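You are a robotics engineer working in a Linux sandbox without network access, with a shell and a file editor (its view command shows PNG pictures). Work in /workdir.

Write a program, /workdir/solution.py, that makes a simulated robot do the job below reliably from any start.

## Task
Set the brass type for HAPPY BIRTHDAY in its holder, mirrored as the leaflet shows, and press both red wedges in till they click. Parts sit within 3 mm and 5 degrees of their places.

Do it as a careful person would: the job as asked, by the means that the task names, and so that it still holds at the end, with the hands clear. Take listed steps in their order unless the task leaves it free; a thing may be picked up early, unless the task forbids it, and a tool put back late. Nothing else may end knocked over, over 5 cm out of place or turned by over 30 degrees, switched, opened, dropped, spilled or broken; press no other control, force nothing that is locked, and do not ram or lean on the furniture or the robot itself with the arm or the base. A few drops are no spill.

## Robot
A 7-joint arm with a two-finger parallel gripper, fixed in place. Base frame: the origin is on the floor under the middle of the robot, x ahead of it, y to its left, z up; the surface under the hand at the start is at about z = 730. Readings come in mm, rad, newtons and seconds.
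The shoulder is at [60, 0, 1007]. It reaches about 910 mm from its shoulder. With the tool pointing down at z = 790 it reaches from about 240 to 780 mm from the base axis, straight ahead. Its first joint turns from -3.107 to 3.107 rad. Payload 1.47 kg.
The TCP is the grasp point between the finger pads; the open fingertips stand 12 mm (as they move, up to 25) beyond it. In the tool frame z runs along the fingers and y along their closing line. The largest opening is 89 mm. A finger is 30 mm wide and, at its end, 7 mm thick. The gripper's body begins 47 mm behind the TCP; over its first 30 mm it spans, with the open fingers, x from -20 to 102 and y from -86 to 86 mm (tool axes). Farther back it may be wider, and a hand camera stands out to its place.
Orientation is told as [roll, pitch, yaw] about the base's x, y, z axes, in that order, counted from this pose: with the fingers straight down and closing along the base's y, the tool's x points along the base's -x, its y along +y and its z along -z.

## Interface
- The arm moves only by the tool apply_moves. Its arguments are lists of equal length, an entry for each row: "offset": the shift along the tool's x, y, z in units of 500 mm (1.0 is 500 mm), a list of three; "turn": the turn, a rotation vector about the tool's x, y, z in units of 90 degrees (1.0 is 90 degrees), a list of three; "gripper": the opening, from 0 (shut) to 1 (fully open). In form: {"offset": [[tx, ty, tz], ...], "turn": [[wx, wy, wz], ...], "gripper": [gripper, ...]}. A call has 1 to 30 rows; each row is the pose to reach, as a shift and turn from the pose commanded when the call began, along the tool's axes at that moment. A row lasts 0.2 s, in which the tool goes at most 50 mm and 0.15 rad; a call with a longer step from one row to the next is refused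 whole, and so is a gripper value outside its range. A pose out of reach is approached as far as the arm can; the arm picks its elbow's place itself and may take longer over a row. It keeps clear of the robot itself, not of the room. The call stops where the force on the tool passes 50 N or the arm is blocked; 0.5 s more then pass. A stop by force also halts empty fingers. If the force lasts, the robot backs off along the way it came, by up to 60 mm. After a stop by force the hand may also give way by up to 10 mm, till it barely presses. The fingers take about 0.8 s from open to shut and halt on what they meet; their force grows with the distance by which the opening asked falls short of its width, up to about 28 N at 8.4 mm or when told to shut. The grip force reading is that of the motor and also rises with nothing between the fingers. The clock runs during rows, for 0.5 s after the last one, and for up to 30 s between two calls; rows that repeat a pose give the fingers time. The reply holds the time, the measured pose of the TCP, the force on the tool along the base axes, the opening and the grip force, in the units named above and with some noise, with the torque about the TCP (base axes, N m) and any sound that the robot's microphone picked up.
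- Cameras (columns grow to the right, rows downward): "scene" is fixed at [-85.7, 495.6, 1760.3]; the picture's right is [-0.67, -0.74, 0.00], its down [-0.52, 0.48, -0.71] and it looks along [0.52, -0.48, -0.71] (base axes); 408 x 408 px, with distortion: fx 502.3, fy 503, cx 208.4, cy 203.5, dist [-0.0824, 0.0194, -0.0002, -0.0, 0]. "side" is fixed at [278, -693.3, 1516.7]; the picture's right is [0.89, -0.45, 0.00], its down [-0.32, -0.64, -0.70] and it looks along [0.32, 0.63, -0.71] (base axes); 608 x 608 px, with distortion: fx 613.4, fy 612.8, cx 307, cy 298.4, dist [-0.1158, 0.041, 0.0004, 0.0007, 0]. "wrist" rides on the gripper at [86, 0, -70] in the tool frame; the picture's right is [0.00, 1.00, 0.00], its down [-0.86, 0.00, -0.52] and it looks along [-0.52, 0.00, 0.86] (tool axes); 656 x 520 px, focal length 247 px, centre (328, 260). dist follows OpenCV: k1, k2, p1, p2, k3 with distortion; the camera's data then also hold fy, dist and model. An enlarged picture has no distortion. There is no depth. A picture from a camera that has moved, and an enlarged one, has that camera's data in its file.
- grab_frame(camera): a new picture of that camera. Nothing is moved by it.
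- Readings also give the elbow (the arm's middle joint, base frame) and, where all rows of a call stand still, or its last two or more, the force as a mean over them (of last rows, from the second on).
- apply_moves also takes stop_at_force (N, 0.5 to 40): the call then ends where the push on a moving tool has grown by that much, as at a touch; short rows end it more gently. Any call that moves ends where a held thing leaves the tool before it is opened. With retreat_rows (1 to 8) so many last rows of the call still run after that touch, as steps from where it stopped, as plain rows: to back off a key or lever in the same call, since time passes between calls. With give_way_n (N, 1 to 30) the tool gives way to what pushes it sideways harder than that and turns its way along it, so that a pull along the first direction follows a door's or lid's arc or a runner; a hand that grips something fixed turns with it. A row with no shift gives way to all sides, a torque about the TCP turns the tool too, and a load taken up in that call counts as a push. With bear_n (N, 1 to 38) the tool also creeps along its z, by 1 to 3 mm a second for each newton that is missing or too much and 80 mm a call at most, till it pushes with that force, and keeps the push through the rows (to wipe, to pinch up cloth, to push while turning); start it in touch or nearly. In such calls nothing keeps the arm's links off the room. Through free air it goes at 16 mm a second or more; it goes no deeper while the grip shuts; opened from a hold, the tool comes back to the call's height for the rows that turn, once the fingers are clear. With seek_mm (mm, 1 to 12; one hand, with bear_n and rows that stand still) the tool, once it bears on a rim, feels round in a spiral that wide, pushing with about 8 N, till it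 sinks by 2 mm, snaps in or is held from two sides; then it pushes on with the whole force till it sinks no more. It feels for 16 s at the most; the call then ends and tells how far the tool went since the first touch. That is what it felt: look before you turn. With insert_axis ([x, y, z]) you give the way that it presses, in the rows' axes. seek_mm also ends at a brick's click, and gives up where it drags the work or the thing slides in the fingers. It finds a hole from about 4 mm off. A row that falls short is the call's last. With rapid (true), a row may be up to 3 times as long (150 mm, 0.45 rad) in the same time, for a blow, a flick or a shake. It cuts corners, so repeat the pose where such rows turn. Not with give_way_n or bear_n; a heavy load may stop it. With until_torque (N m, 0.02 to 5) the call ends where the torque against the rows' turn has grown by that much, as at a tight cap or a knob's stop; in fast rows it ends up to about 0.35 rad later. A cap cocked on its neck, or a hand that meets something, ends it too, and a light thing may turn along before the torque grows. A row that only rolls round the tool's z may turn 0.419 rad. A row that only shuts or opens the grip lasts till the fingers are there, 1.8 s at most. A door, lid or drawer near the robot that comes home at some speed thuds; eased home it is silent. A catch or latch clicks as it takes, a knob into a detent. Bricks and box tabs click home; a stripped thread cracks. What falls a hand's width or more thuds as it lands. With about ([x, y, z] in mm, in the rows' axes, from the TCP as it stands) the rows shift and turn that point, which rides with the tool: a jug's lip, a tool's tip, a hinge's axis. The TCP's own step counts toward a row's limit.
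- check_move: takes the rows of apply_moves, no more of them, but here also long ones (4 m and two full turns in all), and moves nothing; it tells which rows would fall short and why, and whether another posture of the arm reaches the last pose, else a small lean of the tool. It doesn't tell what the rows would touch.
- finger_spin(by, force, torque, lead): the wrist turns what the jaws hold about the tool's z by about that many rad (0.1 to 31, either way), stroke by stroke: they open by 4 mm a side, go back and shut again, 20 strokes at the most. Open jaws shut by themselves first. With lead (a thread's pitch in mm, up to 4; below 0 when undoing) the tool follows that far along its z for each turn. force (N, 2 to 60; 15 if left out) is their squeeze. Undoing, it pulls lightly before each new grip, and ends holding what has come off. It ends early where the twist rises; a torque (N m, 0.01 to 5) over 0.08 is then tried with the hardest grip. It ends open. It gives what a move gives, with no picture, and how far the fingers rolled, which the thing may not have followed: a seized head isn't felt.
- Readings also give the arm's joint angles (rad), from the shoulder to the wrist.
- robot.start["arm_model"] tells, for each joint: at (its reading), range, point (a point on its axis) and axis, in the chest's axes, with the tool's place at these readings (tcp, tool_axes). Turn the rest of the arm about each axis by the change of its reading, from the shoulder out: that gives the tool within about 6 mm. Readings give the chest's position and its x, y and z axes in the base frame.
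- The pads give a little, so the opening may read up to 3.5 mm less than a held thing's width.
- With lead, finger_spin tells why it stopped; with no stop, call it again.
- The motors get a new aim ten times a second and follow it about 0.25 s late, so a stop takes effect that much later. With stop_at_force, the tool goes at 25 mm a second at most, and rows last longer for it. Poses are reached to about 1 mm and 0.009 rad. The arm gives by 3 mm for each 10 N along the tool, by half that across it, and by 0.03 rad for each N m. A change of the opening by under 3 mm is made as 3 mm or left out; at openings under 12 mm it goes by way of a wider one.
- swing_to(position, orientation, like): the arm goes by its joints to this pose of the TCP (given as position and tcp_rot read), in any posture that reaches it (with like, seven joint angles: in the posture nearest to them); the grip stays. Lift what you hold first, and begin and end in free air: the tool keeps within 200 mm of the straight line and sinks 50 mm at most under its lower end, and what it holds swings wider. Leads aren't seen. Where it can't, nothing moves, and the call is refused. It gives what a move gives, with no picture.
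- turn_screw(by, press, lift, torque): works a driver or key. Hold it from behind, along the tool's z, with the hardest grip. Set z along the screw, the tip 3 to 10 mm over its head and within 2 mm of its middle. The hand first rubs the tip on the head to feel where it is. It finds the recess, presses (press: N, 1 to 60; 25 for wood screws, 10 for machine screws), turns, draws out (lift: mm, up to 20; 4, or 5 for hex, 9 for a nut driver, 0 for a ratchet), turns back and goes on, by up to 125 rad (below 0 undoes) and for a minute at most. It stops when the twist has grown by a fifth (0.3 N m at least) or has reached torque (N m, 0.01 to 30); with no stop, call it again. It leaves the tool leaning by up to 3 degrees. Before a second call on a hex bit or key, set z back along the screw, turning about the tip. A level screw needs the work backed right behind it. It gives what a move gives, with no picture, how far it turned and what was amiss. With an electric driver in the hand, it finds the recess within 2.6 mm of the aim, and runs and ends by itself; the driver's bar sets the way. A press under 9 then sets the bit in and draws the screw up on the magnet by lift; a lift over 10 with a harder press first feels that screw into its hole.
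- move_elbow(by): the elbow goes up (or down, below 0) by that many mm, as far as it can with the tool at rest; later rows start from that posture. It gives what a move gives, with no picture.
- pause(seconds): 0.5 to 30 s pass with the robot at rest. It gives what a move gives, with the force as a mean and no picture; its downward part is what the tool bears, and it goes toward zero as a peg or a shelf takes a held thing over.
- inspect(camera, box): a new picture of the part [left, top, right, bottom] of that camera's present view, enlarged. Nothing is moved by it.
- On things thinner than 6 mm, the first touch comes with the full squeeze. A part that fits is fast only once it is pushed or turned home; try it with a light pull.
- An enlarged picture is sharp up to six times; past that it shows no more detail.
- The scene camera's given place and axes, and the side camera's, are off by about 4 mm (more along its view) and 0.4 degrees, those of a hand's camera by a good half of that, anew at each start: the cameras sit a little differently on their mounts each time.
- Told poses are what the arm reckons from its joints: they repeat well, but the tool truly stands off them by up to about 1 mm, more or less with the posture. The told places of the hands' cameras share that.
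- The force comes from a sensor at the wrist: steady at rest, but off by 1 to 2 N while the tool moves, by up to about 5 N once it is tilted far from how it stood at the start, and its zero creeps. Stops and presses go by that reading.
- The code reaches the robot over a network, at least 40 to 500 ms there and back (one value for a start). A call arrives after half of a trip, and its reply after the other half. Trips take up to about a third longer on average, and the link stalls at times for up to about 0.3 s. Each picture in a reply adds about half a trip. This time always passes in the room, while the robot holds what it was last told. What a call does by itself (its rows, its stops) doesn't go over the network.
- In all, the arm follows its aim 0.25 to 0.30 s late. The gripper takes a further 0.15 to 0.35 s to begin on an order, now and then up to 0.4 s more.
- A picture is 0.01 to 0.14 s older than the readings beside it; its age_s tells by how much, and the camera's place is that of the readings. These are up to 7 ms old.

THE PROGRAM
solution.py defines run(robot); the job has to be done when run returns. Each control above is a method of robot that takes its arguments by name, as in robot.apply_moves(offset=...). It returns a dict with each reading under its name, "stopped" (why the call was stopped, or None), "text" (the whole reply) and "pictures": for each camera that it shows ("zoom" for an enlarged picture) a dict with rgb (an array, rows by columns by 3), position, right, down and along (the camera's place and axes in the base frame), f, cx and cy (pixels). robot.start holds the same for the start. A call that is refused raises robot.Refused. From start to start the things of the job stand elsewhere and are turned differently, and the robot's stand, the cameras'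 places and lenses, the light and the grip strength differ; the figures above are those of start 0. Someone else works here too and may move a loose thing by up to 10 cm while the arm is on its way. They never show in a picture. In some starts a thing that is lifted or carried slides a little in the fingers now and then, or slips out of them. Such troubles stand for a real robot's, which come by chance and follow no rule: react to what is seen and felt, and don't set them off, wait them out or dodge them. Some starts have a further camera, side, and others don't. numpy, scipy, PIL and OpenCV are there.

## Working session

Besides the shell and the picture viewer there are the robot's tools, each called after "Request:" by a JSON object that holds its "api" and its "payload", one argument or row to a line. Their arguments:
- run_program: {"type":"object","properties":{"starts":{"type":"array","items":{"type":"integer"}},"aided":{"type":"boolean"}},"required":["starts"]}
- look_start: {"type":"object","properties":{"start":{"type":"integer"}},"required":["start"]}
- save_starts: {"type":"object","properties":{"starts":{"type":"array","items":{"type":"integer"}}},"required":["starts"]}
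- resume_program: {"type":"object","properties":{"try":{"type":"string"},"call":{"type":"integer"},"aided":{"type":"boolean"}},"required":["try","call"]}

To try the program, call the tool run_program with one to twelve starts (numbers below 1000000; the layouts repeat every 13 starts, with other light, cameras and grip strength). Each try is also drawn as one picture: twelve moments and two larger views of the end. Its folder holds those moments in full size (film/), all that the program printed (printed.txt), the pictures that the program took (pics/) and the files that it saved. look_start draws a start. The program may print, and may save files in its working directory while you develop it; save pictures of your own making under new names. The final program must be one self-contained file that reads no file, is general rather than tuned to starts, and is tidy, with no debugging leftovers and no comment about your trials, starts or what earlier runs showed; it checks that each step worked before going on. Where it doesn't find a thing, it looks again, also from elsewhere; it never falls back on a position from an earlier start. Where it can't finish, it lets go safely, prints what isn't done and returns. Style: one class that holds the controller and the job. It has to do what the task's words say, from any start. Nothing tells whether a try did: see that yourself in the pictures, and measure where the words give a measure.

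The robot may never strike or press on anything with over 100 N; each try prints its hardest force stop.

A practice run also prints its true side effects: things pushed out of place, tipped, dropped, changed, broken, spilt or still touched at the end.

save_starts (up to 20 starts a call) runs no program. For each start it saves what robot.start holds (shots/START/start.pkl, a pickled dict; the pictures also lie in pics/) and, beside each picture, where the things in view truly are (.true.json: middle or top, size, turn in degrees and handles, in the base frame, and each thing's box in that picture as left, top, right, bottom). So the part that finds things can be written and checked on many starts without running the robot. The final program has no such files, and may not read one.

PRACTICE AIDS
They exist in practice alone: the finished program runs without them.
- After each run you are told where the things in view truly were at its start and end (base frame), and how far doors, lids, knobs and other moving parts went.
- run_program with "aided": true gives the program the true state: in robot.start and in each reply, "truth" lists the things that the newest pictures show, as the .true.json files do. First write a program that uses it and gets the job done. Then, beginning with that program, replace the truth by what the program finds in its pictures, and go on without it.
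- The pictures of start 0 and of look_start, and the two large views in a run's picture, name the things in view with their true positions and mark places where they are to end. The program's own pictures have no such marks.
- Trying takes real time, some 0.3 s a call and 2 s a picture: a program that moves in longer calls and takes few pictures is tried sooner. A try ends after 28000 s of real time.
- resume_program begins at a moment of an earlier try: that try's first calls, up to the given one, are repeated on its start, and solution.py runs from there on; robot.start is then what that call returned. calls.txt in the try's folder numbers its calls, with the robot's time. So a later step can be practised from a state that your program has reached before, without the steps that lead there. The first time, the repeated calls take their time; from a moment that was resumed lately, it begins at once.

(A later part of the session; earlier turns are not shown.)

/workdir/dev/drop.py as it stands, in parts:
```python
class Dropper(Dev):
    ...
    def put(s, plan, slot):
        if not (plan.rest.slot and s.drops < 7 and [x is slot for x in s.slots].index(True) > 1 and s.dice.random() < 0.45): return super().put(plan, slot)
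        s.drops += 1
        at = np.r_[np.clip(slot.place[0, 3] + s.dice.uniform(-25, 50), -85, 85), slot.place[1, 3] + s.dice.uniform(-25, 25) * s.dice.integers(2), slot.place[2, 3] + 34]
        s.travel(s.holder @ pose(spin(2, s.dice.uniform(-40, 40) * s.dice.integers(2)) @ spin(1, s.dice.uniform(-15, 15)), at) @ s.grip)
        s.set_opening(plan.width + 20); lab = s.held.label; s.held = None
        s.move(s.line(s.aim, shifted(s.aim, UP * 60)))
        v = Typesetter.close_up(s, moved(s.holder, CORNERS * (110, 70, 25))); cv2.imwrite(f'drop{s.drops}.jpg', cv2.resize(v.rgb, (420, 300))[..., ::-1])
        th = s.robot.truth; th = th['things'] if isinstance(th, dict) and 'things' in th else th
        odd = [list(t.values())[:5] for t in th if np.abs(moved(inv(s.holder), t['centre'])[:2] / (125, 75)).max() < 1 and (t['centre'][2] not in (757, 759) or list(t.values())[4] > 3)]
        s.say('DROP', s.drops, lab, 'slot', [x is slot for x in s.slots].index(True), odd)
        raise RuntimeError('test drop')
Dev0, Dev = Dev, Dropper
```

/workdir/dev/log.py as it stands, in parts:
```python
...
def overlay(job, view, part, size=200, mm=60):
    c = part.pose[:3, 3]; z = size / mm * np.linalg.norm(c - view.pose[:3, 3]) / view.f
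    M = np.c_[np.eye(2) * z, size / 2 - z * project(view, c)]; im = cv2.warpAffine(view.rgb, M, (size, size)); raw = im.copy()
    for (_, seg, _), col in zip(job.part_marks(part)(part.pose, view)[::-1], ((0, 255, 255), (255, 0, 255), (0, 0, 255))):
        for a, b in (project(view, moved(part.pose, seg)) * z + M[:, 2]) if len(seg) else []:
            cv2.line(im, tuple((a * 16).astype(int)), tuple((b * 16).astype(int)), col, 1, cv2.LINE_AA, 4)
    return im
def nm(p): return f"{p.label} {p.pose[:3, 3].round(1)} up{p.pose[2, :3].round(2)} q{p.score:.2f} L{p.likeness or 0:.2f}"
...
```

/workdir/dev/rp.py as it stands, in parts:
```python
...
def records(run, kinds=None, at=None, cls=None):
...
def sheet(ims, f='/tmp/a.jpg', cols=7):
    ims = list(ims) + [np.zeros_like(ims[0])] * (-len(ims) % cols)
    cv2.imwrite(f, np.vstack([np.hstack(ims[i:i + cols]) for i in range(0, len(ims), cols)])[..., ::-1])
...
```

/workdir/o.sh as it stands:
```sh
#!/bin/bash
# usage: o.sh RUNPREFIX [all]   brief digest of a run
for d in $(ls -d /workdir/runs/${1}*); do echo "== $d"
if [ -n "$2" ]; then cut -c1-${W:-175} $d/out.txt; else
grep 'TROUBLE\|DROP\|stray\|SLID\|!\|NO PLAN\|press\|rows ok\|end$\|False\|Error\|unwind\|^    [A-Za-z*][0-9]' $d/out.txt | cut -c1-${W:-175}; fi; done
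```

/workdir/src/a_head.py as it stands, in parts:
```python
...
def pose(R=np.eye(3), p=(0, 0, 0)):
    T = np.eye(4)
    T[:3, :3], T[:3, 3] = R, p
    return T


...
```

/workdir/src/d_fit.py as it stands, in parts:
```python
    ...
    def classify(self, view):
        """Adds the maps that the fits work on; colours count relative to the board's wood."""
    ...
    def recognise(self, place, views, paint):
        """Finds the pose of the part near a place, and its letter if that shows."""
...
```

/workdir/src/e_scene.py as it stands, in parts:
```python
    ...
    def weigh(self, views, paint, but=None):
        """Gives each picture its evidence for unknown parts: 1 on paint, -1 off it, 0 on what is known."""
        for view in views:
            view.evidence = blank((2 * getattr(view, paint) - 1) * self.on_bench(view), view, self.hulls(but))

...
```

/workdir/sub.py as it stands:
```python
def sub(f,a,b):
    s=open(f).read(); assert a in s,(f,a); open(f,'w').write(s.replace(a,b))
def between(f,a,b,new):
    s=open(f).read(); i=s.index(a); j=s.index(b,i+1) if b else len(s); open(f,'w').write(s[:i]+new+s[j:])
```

Request:
{"api": "run_program", "payload": {
  "starts": [1,8,9],
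  "aided": true
}}

```text
start 1: the program ran to its end; ended at 656 s after 567 calls; force stops 0; side effects: none; picture: runs/029_start1/film.png
truly, at the start (base frame, mm): star type middle [511.0, 50.0, 751.0], turned -55.0 degrees; letter h type middle [502.0, 471.0, 751.0], turned -78.0 degrees; letter a type middle [637.0, -204.0, 741.0], turned -125.0 degrees; letter p type middle [653.0, -33.0, 751.0], turned -137.0 degrees; letter p type middle [473.0, 378.0, 743.0], turned 86.0 degrees; letter y type middle [512.0, 335.0, 751.0], turned -9.0 degrees; star type middle [602.0, -160.0, 751.0], turned 27.0 degrees; letter b type middle [629.0, 315.0, 751.0], turned 43.0 degrees; letter i type middle [612.0, -8.0, 751.0], turned 158.0 degrees; letter r type middle [503.0, 198.0, 751.0], turned -45.0 degrees; letter t type middle [565.0, 341.0, 751.0], turned -3.0 degrees; letter h type middle [560.0, 406.0, 751.0], turned -115.0 degrees; letter d type middle [562.0, 450.0, 751.0], turned 94.0 degrees; letter a type middle [737.0, -4.0, 751.0], turned 42.0 degrees; letter y type middle [738.0, -68.0, 751.0], turned -179.0 degrees; locking wedge middle [737.0, 292.0, 746.0], turned 4.0 degrees
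truly, at the end (base frame, mm): star type middle [607.0, 74.0, 759.0], turned -90.0 degrees; letter h type middle [502.0, 471.0, 751.0], turned -78.0 degrees; letter a type middle [637.0, -204.0, 741.0], turned -125.0 degrees; letter p type middle [608.0, 120.0, 782.0], turned -125.0 degrees; letter p type middle [473.0, 378.0, 743.0], turned 86.0 degrees; letter y type middle [512.0, 335.0, 751.0], turned -9.0 degrees; star type middle [602.0, -160.0, 751.0], turned 27.0 degrees; letter b type middle [629.0, 315.0, 751.0], turned 43.0 degrees; letter i type middle [612.0, -8.0, 751.0], turned 158.0 degrees; letter r type middle [503.0, 198.0, 751.0], turned -45.0 degrees; letter t type middle [565.0, 341.0, 751.0], turned -3.0 degrees; letter h type middle [607.0, 98.0, 759.0], turned -90.0 degrees; letter d type middle [562.0, 450.0, 751.0], turned 94.0 degrees; letter a type middle [607.0, 119.0, 759.0], turned -90.0 degrees; letter y type middle [738.0, -68.0, 751.0], turned -179.0 degrees; locking wedge middle [737.0, 292.0, 746.0], turned 4.0 degrees
Starting afresh: test drop.
Starting afresh: the fingers did not get hold of a part as planned.
Starting afresh: the fingers did not get hold of a part as planned.
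Starting afresh: the fingers did not get hold of a part as planned.
Starting afresh: the fingers did not get hold of a part as planned.
Starting afresh: a part is not where it was.
Starting afresh: a part is not where it was.
Starting afresh: the fingers did not get hold of a part as planned.
Starting afresh: a part is not where it was.
Not done: set the A, set the P, set the P, set the Y, set the *, set the B, set the I, set the R, set the T, set the H, set the D, set the A, set the Y, set the wedge, set the wedge, press a wedge home, press a wedge home
##...............

start 8: the program ran to its end; ended at 1955 s after 1472 calls; force stops 0; side effects: none; picture: runs/029_start8/film.png
truly, at the start (base frame, mm): star type middle [532.0, 148.0, 746.0], turned -86.0 degrees; letter h type middle [560.0, 285.0, 751.0], turned -20.0 degrees; letter a type middle [670.0, -166.0, 751.0], turned -67.0 degrees; letter p type middle [665.0, -36.0, 751.0], turned 79.0 degrees; letter p type middle [556.0, 194.0, 751.0], turned 144.0 degrees; letter y type middle [582.0, 392.0, 751.0], turned -19.0 degrees; star type middle [530.0, 85.0, 746.0], turned -59.0 degrees; letter b type middle [746.0, 326.0, 751.0], turned 3.0 degrees; letter i type middle [783.0, -60.0, 751.0], turned 119.0 degrees; letter r type middle [532.0, -144.0, 746.0], turned -135.0 degrees; letter t type middle [638.0, 306.0, 751.0], turned 13.0 degrees; letter h type middle [592.0, 474.0, 751.0], turned 35.0 degrees; letter d type middle [677.0, 482.0, 748.0], turned 147.0 degrees; letter a type middle [702.0, 22.0, 751.0], turned 9.0 degrees; letter y type middle [617.0, -23.0, 751.0], turned 178.0 degrees; locking wedge middle [652.0, 7.0, 746.0], turned 16.0 degrees
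truly, at the end (base frame, mm): star type middle [658.0, 73.0, 759.0], turned 90.0 degrees; letter h type middle [613.0, 141.0, 759.0], turned -90.0 degrees; letter a type middle [613.0, 183.0, 759.0], turned -90.0 degrees; letter p type middle [658.0, 139.0, 759.0], turned -90.0 degrees; letter p type middle [658.0, 157.0, 759.0], turned -90.0 degrees; letter y type middle [614.0, 204.0, 759.0], turned -90.0 degrees; star type middle [658.0, 201.0, 759.0], turned -90.0 degrees; letter b type middle [613.0, 70.0, 759.0], turned -90.0 degrees; letter i type middle [614.0, 85.0, 759.0], turned 90.0 degrees; letter r type middle [613.0, 101.0, 759.0], turned -90.0 degrees; letter t type middle [614.0, 121.0, 759.0], turned -90.0 degrees; letter h type middle [658.0, 97.0, 759.0], turned -90.0 degrees; letter d type middle [614.0, 162.0, 759.0], turned -90.0 degrees; letter a type middle [658.0, 119.0, 759.0], turned -90.0 degrees; letter y type middle [658.0, 177.0, 759.0], turned -90.0 degrees; locking wedge middle [658.0, 223.0, 757.0], turned -90.0 degrees
Starting afresh: the arm stopped on its way (stopped in row 4: the held thing left the tool; the commanded pose is now the measured one).
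Starting afresh: test drop.
Starting afresh: test drop.
Starting afresh: test drop.
Starting afresh: test drop.
Starting afresh: the arm stopped on its way (stopped in row 6: the held thing left the tool; the commanded pose is now the measured one).
Starting afresh: test drop.
Starting afresh: the fingers did not get hold of a part as planned.
Starting afresh: a part is not where it was.
Starting afresh: a part is not where it was.
Starting afresh: test drop.
Starting afresh: a part is not where it was.
Starting afresh: something lies where nothing was.
Starting afresh: something lies where nothing was.
Starting afresh: something lies where nothing was.
Starting afresh: a part is not where it was.
Starting afresh: test drop.
Both rows are set and locked.
#################

start 9: the program ran to its end; ended at 1807 s after 1251 calls; force stops 0; side effects: none; picture: runs/029_start9/film.png
truly, at the start (base frame, mm): star type middle [718.0, -208.0, 751.0], turned 46.0 degrees; letter h type middle [628.0, 327.0, 751.0], turned 171.0 degrees; letter a type middle [561.0, -268.0, 751.0], turned -41.0 degrees; letter p type middle [678.0, -90.0, 751.0], turned 25.0 degrees; letter p type middle [498.0, 124.0, 751.0], turned 48.0 degrees; letter y type middle [620.0, 371.0, 751.0], turned -1.0 degrees; star type middle [510.0, -201.0, 751.0], turned 50.0 degrees; letter b type middle [569.0, 206.0, 751.0], turned 178.0 degrees; letter i type middle [660.0, -166.0, 751.0], turned -25.0 degrees; letter r type middle [510.0, -98.0, 751.0], turned 11.0 degrees; letter t type middle [732.0, 213.0, 751.0], turned -26.0 degrees; letter h type middle [509.0, 58.0, 751.0], turned -57.0 degrees; letter d type middle [739.0, 271.0, 751.0], turned -173.0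 degrees; letter a type middle [713.0, -136.0, 751.0], turned -146.0 degrees; letter y type middle [585.0, -142.0, 751.0], turned 0.0 degrees; locking wedge middle [657.0, 160.0, 746.0], turned -93.0 degrees
truly, at the end (base frame, mm): star type middle [608.0, -27.0, 759.0], turned -90.0 degrees; letter h type middle [608.0, -3.0, 759.0], turned -90.0 degrees; letter a type middle [608.0, 19.0, 759.0], turned -90.0 degrees; letter p type middle [608.0, 39.0, 759.0], turned -90.0 degrees; letter p type middle [608.0, 57.0, 759.0], turned -90.0 degrees; letter y type middle [564.0, 104.0, 759.0], turned -90.0 degrees; star type middle [608.0, 100.0, 759.0], turned 90.0 degrees; letter b type middle [563.0, -30.0, 759.0], turned -90.0 degrees; letter i type middle [563.0, -15.0, 759.0], turned 90.0 degrees; letter r type middle [564.0, 1.0, 759.0], turned -90.0 degrees; letter t type middle [563.0, 21.0, 759.0], turned -90.0 degrees; letter h type middle [564.0, 41.0, 759.0], turned -90.0 degrees; letter d type middle [564.0, 62.0, 759.0], turned -90.0 degrees; letter a type middle [563.0, 83.0, 759.0], turned -90.0 degrees; letter y type middle [608.0, 77.0, 759.0], turned -90.0 degrees; locking wedge middle [608.0, 123.0, 757.0], turned -90.0 degrees
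Starting afresh: test drop.
Starting afresh: the arm stopped on its way (stopped in row 3: the held thing left the tool; the commanded pose is now the measured one).
Starting afresh: test drop.
Starting afresh: test drop.
Starting afresh: something lies where nothing was.
Starting afresh: test drop.
Starting afresh: the part met something on its way down.
Starting afresh: test drop.
Starting afresh: the arm stopped on its way (stopped in row 4: the held thing left the tool; the commanded pose is now the measured one).
Starting afresh: test drop.
Starting afresh: the arm stopped on its way (stopped in row 6: the held thing left the tool; the commanded pose is now the measured one).
Starting afresh: the arm stopped on its way (stopped in row 12: the held thing left the tool; the commanded pose is now the measured one).
Both rows are set and locked.
#################
```

```bash
cd /workdir && W=165 ./o.sh 029_start1 1 | grep -A26 DROP | grep -v "unwind\|holder\|hold  "; W=150 ./o.sh 029_start8 | grep -v "unwind\|snap\|press True\|rows ok\|end$\|test drop\|^    w\|left the tool" | sed 's/RuntimeError//; s/\.0,/,/g; s/\.0]/]/g' ; W=150 ./o.sh 029_start9 | grep -v "unwind\|snap\|press True\|rows ok\|end$\|test drop\|^    w\|left the tool"| sed 's/RuntimeError//; s/\.0,/,/g; s/\.0]/]/g'
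```

```text
[107 130s] DROP 1 P slot 3 [['letter p type', [608.0, 120.0, 782.0], [18.0, 25.0, 23.0], -126.0, 0]]
[107 130s] TROUBLE RuntimeError('test drop') ['put']
[151 156s]   seated A False [1.09 0.02 0.  ] [0.23 0.18 0.07] q0.23 L0.22
    w0.54 w0.59 N0.68 N0.72 K0.91 H0.86 *0.82 Y0.89 D0.86 T0.81 Y0.82 I0.89 E0.95 B0.92 R0.87 N0.28
    stray None [609.5 123.1 759.5] up[-0.  1. -0.] q0.28 L0.00 [ 6.2 12.2 10.9]
[159 184s] round None [609.5 123.1 759.5] up[-0.  1. -0.] q0.28 L0.00 -> I [605.2 120.6 763.4] up[ 0.98  0.18 -0.01] q0.34 L0.72
[159 184s] plan None [607.2 121.8 759.2] up[ 0.  0. -1.] q0.31 L0.00 -> mat[420. 260. 740.] up[1. 0. 0.] merit 51 w25/36 tilt 60/30 tw 1.8/1.6 g[ 21.    0.  -24.6] 0
[161 189s]   hover d [-0.28 -1.19  0.06] 3.9deg q0.33 L0.00
[163 193s]   feel [-0.11 -0.2   0.36] F [-1.3  1.  -1.1]
[166 198s] TROUBLE RuntimeError('the fingers did not get hold of a part as planned') ['pick']
[209 225s]   seated A False [ 1.06  0.06 -0.65] [-0.52 -0.02  0.04] q0.21 L0.23
    w0.58 w0.60 N0.67 N0.71 K0.90 H0.88 *0.83 Y0.90 D0.83 N0.28 Y0.83 E0.95 R0.88 I0.88 T0.79 B0.92
    stray None [608.4 122.9 759. ] up[-0.  1. -0.] q0.28 L0.00 [ 6.7 11.8 11.1]
[217 252s] round None [608.4 122.9 759. ] up[-0.  1. -0.] q0.28 L0.00 -> I [606.9 120.7 762.8] up[-1.   -0.05  0.01] q0.40 L0.71
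[217 252s] plan None [606.9 119.6 757.4] up[-0.  0. -1.] q0.32 L0.00 -> mat[400. 300. 743.] up[ 0.  0. -1.] merit 47 w26/37 tilt 0/0 tw -1.3/-0.7 g[ -8.   0. -28.] 0
[219 259s]   hover d [-0.04 -0.34 -0.06] 0.3deg q0.42 L0.00
[221 264s]   feel [-0.29  0.01  0.06] F [-0.2  0.2  0. ]
[224 268s] TROUBLE RuntimeError('the fingers did not get hold of a part as planned') ['pick']
[269 295s]   seated A False [1.21 0.36 0.51] [1.23 0.06 0.28] q0.22 L0.20
    w0.57 w0.61 N0.68 N0.72 K0.92 H0.87 *0.80 N0.25 Y0.90 Y0.82 D0.85 T0.80 E0.94 B0.91 I0.87 R0.86
    stray None [608.9 123.1 759.9] up[0. 1. 0.] q0.25 L0.00 [ 6.6 12.6 10.6]
== /workdir/runs/029_start8
[293 411s] DROP 1 H slot 11 [['letter h type', [614, 161, 762], [21, 25, 23], 180, 90]]
    stray H [614.9 159.4 762.8] up[ 0.85  0.53 -0.01] q0.63 L0.85 [10.4 12.5 10.3]
[374 514s] DROP 2 H slot 11 [['letter h type', [613, 165, 757], [21, 25, 23], -35, 90]]
    stray H [613.5 163.4 757.9] up[ 1. -0.  0.] q0.69 L0.82 [10.4 12.5 10.3]
[443 603s] DROP 3 H slot 11 []
    stray H [613.7 146.9 757.8] up[0. 0. 1.] q0.66 L0.98 [10.4 12.5 10.3]
[496 667s] DROP 4 H slot 11 [['letter h type', [617, 161, 763], [21, 25, 23], -178, 90]]
    stray H [618.1 159.3 763.6] up[ 0.71  0.7  -0.01] q0.62 L0.92 [10.4 12.5 10.3]
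[654 883s] DROP 5 D slot 12 [['letter d type', [635, 131, 775], [21, 25, 23], -90, 44]]
    stray None [630.8 128.7 767.7] up[-0.23  0.91 -0.35] q0.31 L0.00 [ 6.8 14.1  9.9]
[705 943s] TROUBLE ('the fingers did not get hold of a part as planned') ['pick']
    stray D [633.7 130.7 773.8] up[-0.   -0.7   0.72] q0.73 L0.89 [10.4 12.5 10.3]
[749 988s] TROUBLE ('a part is not where it was') ['look_round', 'look_round']
    stray D [633.9 130.9 773.8] up[ 0.   -0.7   0.72] q0.73 L0.89 [10.4 12.5 10.3]
[792 1034s] TROUBLE ('a part is not where it was') ['look_round', 'look_round']
    stray D [634.  130.5 773.9] up[ 0.   -0.7   0.72] q0.75 L0.89 [10.4 12.5 10.3]
[858 1122s] DROP 6 D slot 12 [['letter d type', [608, 123, 782], [21, 25, 23], -90, 0]]
[892 1145s]   seated T False [ 0.3  -0.5  -1.05] [-0.07 -0.01 -0.1 ] q0.23 L0.07
    stray H [613.3 139.9 758.1] up[ 0. -0.  1.] q0.53 L0.93 [10.4 12.5 10.3]
[903 1173s] TROUBLE ('a part is not where it was') ['pick', 'relocate', 'relocate']
[938 1197s]   seated T False [ 0.72 -0.1  -0.28] [-0.12  0.69  0.3 ] q0.20 L0.02
    stray D [608.6 122.5 780.8] up[-0.    0.01  1.  ] q0.75 L0.98 [10.4 12.5 10.3]
    stray H [613.1 140.1 758.1] up[0. 0. 1.] q0.52 L0.93 [10.4 12.5 10.3]
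[947 1225s] NO PLAN None [611.9 123.9 760.6] up[-0. -0. -1.] q0.35 L0.00
[955 1239s] NO PLAN None [611.9 123.9 760.6] up[-0. -0. -1.] q0.35 L0.00
[964 1257s] TROUBLE ('something lies where nothing was') ['put', 'check_place', 'check_place', 'expect_nothing_new']
[1006 1288s]   seated T False [1.18 0.34 0.95] [-0.06  0.25 -0.11] q0.08 L0.14
[1006 1288s]   seated H False [-0.09 -0.24  0.88] [-0.02  0.24  0.04] q0.07 L0.02
[1023 1331s]   hold SLID [-0.72  0.   -0.67] 0.8 q0.07 L0.00 w25.2
[1023 1331s]   hold SLID [ 3.85 -0.    4.09] 7.1 q0.81 L0.00 w25.2
[1046 1374s] TROUBLE ('something lies where nothing was') ['pick', 'relocate', 'relocate', 'expect_nothing_new']
[1086 1397s]   seated T False [ 0.79  0.02 -0.37] [-0.01  0.33 -0.28] q0.06 L0.14
[1086 1397s]   seated H False [0.57 0.65 1.04] [-0.13  0.07 -0.01] q0.04 L-0.00
[1102 1436s]   hold SLID [-1.09 -0.   -0.98] -1.1 q0.53 L0.00 w25.2
[1102 1436s]   hold SLID [ 0.58 -0.01  1.05] 16.1 q0.66 L0.00 w25.2
[1108 1442s]   hold SLID [ 1.27 -0.17  1.12] 0.4 q0.52 L0.00 w25.2
[1108 1442s]   hold SLID [1.86 0.26 0.85] 2.1 q0.58 L0.00 w25.2
[1109 1442s] TROUBLE ('something lies where nothing was') ['put', 'check_place', 'check_place', 'expect_nothing_new']
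[1153 1478s]   seated T False [0.87 0.45 1.  ] [-0.08  0.2   0.05] q0.09 L0.15
[1153 1478s]   seated H False [0.02 0.15 0.68] [ 0.06  0.08 -0.02] q0.06 L0.01
[1202 1576s] TROUBLE ('a part is not where it was') ['pick', 'relocate', 'relocate']
[1241 1600s]   seated H False [1.36 0.27 0.85] [ 0.03  0.1  -0.56] q0.08 L-0.01
[1251 1620s] DROP 7 H slot 11 [['letter h type', [596, 160, 770], [21, 25, 23], -90, 0]]
[1289 1645s]   seated H False [ 0.28 -0.23  0.11] [-0.02 -0.1   0.05] q0.09 L0.05
    stray H [596.6 159.7 767.8] up[ 0. -0.  1.] q0.73 L0.98 [10.4 12.5 10.3]
== /workdir/runs/029_start9
[89 118s] DROP 1 A slot 2 [['letter a type', [606, 40, 762], [22, 25, 23], 179, 90], ['locking wedge', [657, 160, 746], [14, 25.
    stray A [606.   37.8 762.1] up[ 0.89  0.45 -0.03] q0.70 L0.92 [10.8 12.5 10.3]
[271 376s] DROP 3 Y slot 5 [['letter y type', [583, 99, 768], [20, 25, 23], 171, 90], ['locking wedge', [657, 160, 746], [14, 25
    stray None [583.6  96.6 766.9] up[ 1.  0. -0.] q0.72 L0.00 [10.  12.5 10.2]
[348 484s] DROP 4 Y slot 5 [['letter y type', [607, 60, 782], [20, 25, 23], -80, 0], ['locking wedge', [657, 160, 746], [14, 25.
[390 517s]   seated P False [ 2.24 -0.05  0.31] [0.13 0.38 0.28] q0.17 L0.05
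    stray None [607.3  66.  766.8] up[-0.01  0.2   0.98] q0.32 L0.00 [ 5.8 12.1 10.3]
[406 570s]   hold SLID [0.3  0.05 0.29] -0.6 q0.60 L0.00 w25.2
[406 570s]   hold SLID [0.04 0.02 0.94] -3.5 q0.80 L0.00 w25.2
[428 612s] TROUBLE ('something lies where nothing was') ['put', 'check_place', 'check_place', 'expect_nothing_new']
[478 655s]   seated P False [ 2.66 -2.33 -1.39] [0.58 1.35 0.06] q0.17 L0.05
[488 681s] DROP 5 P slot 4 [['letter p type', [607, 69, 756], [18, 25, 23], 9, 90], ['locking wedge', [657, 160, 746], [14, 25.0
[533 714s]   seated P False [ 0.85 -0.65 -0.99] [-0.03  0.05  0.54] q0.07 L-0.19
    stray I [607.7  66.6 759.4] up[ 1.    0.01 -0.03] q0.70 L0.83 [ 6.  12.5 10.3]
[583 795s] TROUBLE ('the part met something on its way down') ['put', 'put']
[633 835s]   seated P False [ 2.74 -1.63 -1.24] [0.46 1.14 0.33] q0.16 L0.01
[650 883s]   hold SLID [1.2 0.  1.1] 2.1 q0.63 L0.00 w25.2
[650 883s]   hold SLID [1.3  0.   0.97] 2.1 q0.63 L0.00 w25.2
[713 992s] DROP 6 B slot 7 [['letter b type', [564, -17, 763], [20, 25, 23], -81, 36], ['locking wedge', [657, 160, 746], [14, 2
    stray B [564.4 -17.7 762.1] up[-0.02  0.58  0.81] q0.71 L0.96 [ 9.8 12.5 10.3]
    stray B [565.3 -15.4 762.6] up[-0.01  0.63  0.78] q0.72 L0.95 [ 9.8 12.5 10.3]
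[847 1167s] DROP 7 B slot 7 [['letter b type', [564, -26, 764], [20, 25, 23], -43, 89], ['locking wedge', [657, 160, 746], [14, 
    stray B [565.  -25.8 763.8] up[-0.69  0.73  0.03] q0.56 L0.81 [ 9.8 12.5 10.3]
```

```bash
cd /workdir && cat >> dev/rp.py <<'EOF'
def reround(s, part):
    """look_round without moving"""
    views = [s.classify(v) for v in s.views]; return s.study(part, views), views
EOF
cat > /tmp/e.py <<'EOF'
from sub import *
A,B,C,D,E,F,G=['src/'+n+'.py' for n in ('a_head','b_arm','c_eye','d_fit','e_scene','f_plan','g_job')]
between(E,'''        self.weigh(views, part.paint, part)
''','''    def expect_nothing_new''','''        found = self.study(part, views)
        if found.score < 0.3:
            raise RuntimeError("a part is not where it was")
        found.staged, found.studied = part.staged, True
        self.parts = [found if other is part else other for other in self.parts]

    def study(self, part, views):
        self.weigh(views, part.paint, part)
        return self.recognise(part.pose[:3, 3], views, part.paint)

''')
EOF
PYTHONPATH=. python /tmp/e.py; cat > /tmp/t.py <<'EOF'
exec(open('dev/rp.py').read())
import os
runs=[os.path.basename(d) for d in sorted(glob.glob('runs/02[6-9]_*'))][int(sys.argv[1])::2]
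for run in runs:
  for n,kind,s,args in records(run,['look_round']):
    if not s.views: continue
    t=time.time(); f,views=reround(s,args[0])
    print(run,n,len(views),nm(args[0]),'->',nm(f),f.half.round(1) if f.label is None else '',flush=True)
EOF
(python /tmp/t.py 0 > /tmp/r0.txt & python /tmp/t.py 1 > /tmp/r1.txt; wait); cat /tmp/r0.txt /tmp/r1.txt | sort > /tmp/rounds0.txt; wc -l /tmp/rounds0.txt; grep -- '-> .*q0\.[0-5]' /tmp/rounds0.txt | sed 's/  */ /g' | cut -c1-160; grep -o -- '-> .* q0\..' /tmp/rounds0.txt | awk '{print ($2=="None"?"N":$2=="wedge"?"w":"T"), $NF}' | sort | uniq -c | xargs
```

```text
129 /tmp/rounds0.txt
026_start12 1112 4 wedge [754.6 -77.8 738. ] up[-0.99 -0.02 -0.15] q0.50 L0.00 -> wedge [755.4 -78. 736.8] up[-1. 0. -0.] q0.52 L0.00 
026_start2 128 2 None [744.9 495.2 739.7] up[-1. -0. 0.] q0.77 L0.00 -> None [743.3 493.4 741.1] up[-0.22 -0.03 -0.98] q0.59 L0.00 [11. 13.5 10.2]
029_start1 151 4 None [609.5 123.1 759.5] up[-0. 1. -0.] q0.28 L0.00 -> None [607.4 121.8 759.3] up[-0. -0. -1.] q0.30 L0.00 [ 9.3 12.7 9.4]
029_start1 209 4 None [608.4 122.9 759. ] up[-0. 1. -0.] q0.28 L0.00 -> None [607. 119.7 757.4] up[-0. -0. -1.] q0.33 L0.00 [ 9.9 12.9 10.1]
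029_start1 269 4 None [608.9 123.1 759.9] up[0. 1. 0.] q0.25 L0.00 -> None [607.6 119.9 757.2] up[ 0. 0. -1.] q0.33 L0.00 [ 9.9 12.4 9.9]
029_start1 329 4 None [609.2 123.6 759.8] up[-0.15 -0.98 0.08] q0.32 L0.00 -> None [608.3 117.5 759.5] up[-0.35 0.02 -0.94] q0.38 L0.00 [ 9.2 12.5 10.4]
029_start1 388 4 None [608.3 123. 758.7] up[ 0. 1. -0.] q0.26 L0.00 -> None [607.7 119.8 757.1] up[ 0. -0. -1.] q0.28 L0.00 [10. 12.7 9.9]
029_start1 442 4 None [609.4 123.2 758.7] up[ 0. 1. -0.] q0.29 L0.00 -> None [607.7 120. 757.3] up[ 0. 0. -1.] q0.31 L0.00 [ 9.6 12.4 10.2]
029_start1 494 4 None [608.7 123.5 758.9] up[-0. -1. -0.] q0.26 L0.00 -> None [607.2 119.4 757.3] up[ 0. 0. -1.] q0.30 L0.00 [ 9.9 13.3 10. ]
029_start1 554 4 None [609.2 122.3 759.1] up[-0. 1. -0.] q0.29 L0.00 -> None [607.6 121.6 758.8] up[-0.13 -0.05 -0.99] q0.29 L0.00 [10.1 12.3 8.8]
029_start8 1036 4 D [468.6 140.5 740.5] up[-1. -0. -0.] q0.67 L0.91 -> None [463.5 152.5 739.8] up[ 0. 0. -1.] q0.33 L0.00 [15.6 12.8 9.7]
029_start8 1086 4 None [461.5 157.7 740.4] up[ 0. 0. -1.] q0.51 L0.00 -> None [460.6 159.9 740.6] up[ 0. 0. -1.] q0.57 L0.00 [12.2 12.7 9.7]
029_start8 690 4 None [630.8 128.7 767.7] up[-0.23 0.91 -0.35] q0.31 L0.00 -> None [632.2 130.3 773.3] up[-0.61 -0.48 -0.63] q0.30 L0.00 [12.8 12. 10.7]
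029_start8 741 4 D [633.7 130.7 773.8] up[-0. -0.7 0.72] q0.73 L0.89 -> None [634.4 138.7 759.5] up[-0. -1. 0.] q0.22 L0.00 [ 7.2 12. 10.9]
029_start8 783 4 D [633.9 130.9 773.8] up[ 0. -0.7 0.72] q0.73 L0.89 -> None [634.5 138.8 759.1] up[ 0. -1. 0.] q0.20 L0.00 [ 7.3 11.7 11.1]
029_start8 892 4 H [613.3 139.9 758.1] up[ 0. -0. 1.] q0.53 L0.93 -> None [609.6 121.3 762.4] up[-0.94 0.34 0.01] q0.45 L0.00 [ 5.2 11.3 11. ]
029_start8 938 4 D [608.6 122.5 780.8] up[-0. 0.01 1. ] q0.75 L0.98 -> None [611.4 124.3 760.8] up[ 0. -0. -1.] q0.35 L0.00 [10.5 13.5 10.4]
029_start8 947 4 H [613.1 140.1 758.1] up[0. 0. 1.] q0.52 L0.93 -> None [609.7 123.5 758.6] up[-0. -0. -1.] q0.33 L0.00 [ 8.8 12.7 8.2]
029_start9 390 4 None [607.3 66. 766.8] up[-0.01 0.2 0.98] q0.32 L0.00 -> None [607.1 59.2 758.9] up[-0. 0. -1.] q0.33 L0.00 [ 7. 11.9 9.4]
029_start9 411 4 None [420.1 300.3 742.3] up[-0. 0. -1.] q0.35 L0.00 -> None [419.1 298.7 742.8] up[ 0. -0. -1.] q0.37 L0.00 [ 9.6 13.4 10.4]
4 N q0.2 12 N q0.3 1 N q0.4 2 N q0.5 7 N q0.7 11 N q0.8 1 T q0.6 20 T q0.7 46 T q0.8 24 T q0.9 1 w q0.5
```

```bash
cd /workdir && cat > /tmp/t.py <<'EOF'
exec(open('dev/rp.py').read())
ims=[]
for run,at in (('029_start1',151),('029_start8',741),('029_start8',1036),('029_start9',411),('026_start2',128)):
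  for n,kind,s,args in records(run,['look_round'],at=[at]):
    f,views=reround(s,args[0]); row=[overlay(s,v,f,190,75) for v in views]; row+=[np.zeros_like(row[0])]*(4-len(row))
    for v in views[:3]:
        w=Record(**v.__dict__); w.rgb=np.repeat((127+127*v.evidence).astype(np.uint8)[...,None],3,2); row.append(overlay(s,w,f,190,75))
    ims+=row+[np.zeros_like(row[0])]*(7-len(row))
sheet(ims)
EOF
python /tmp/t.py
```

```text
(no output)
```

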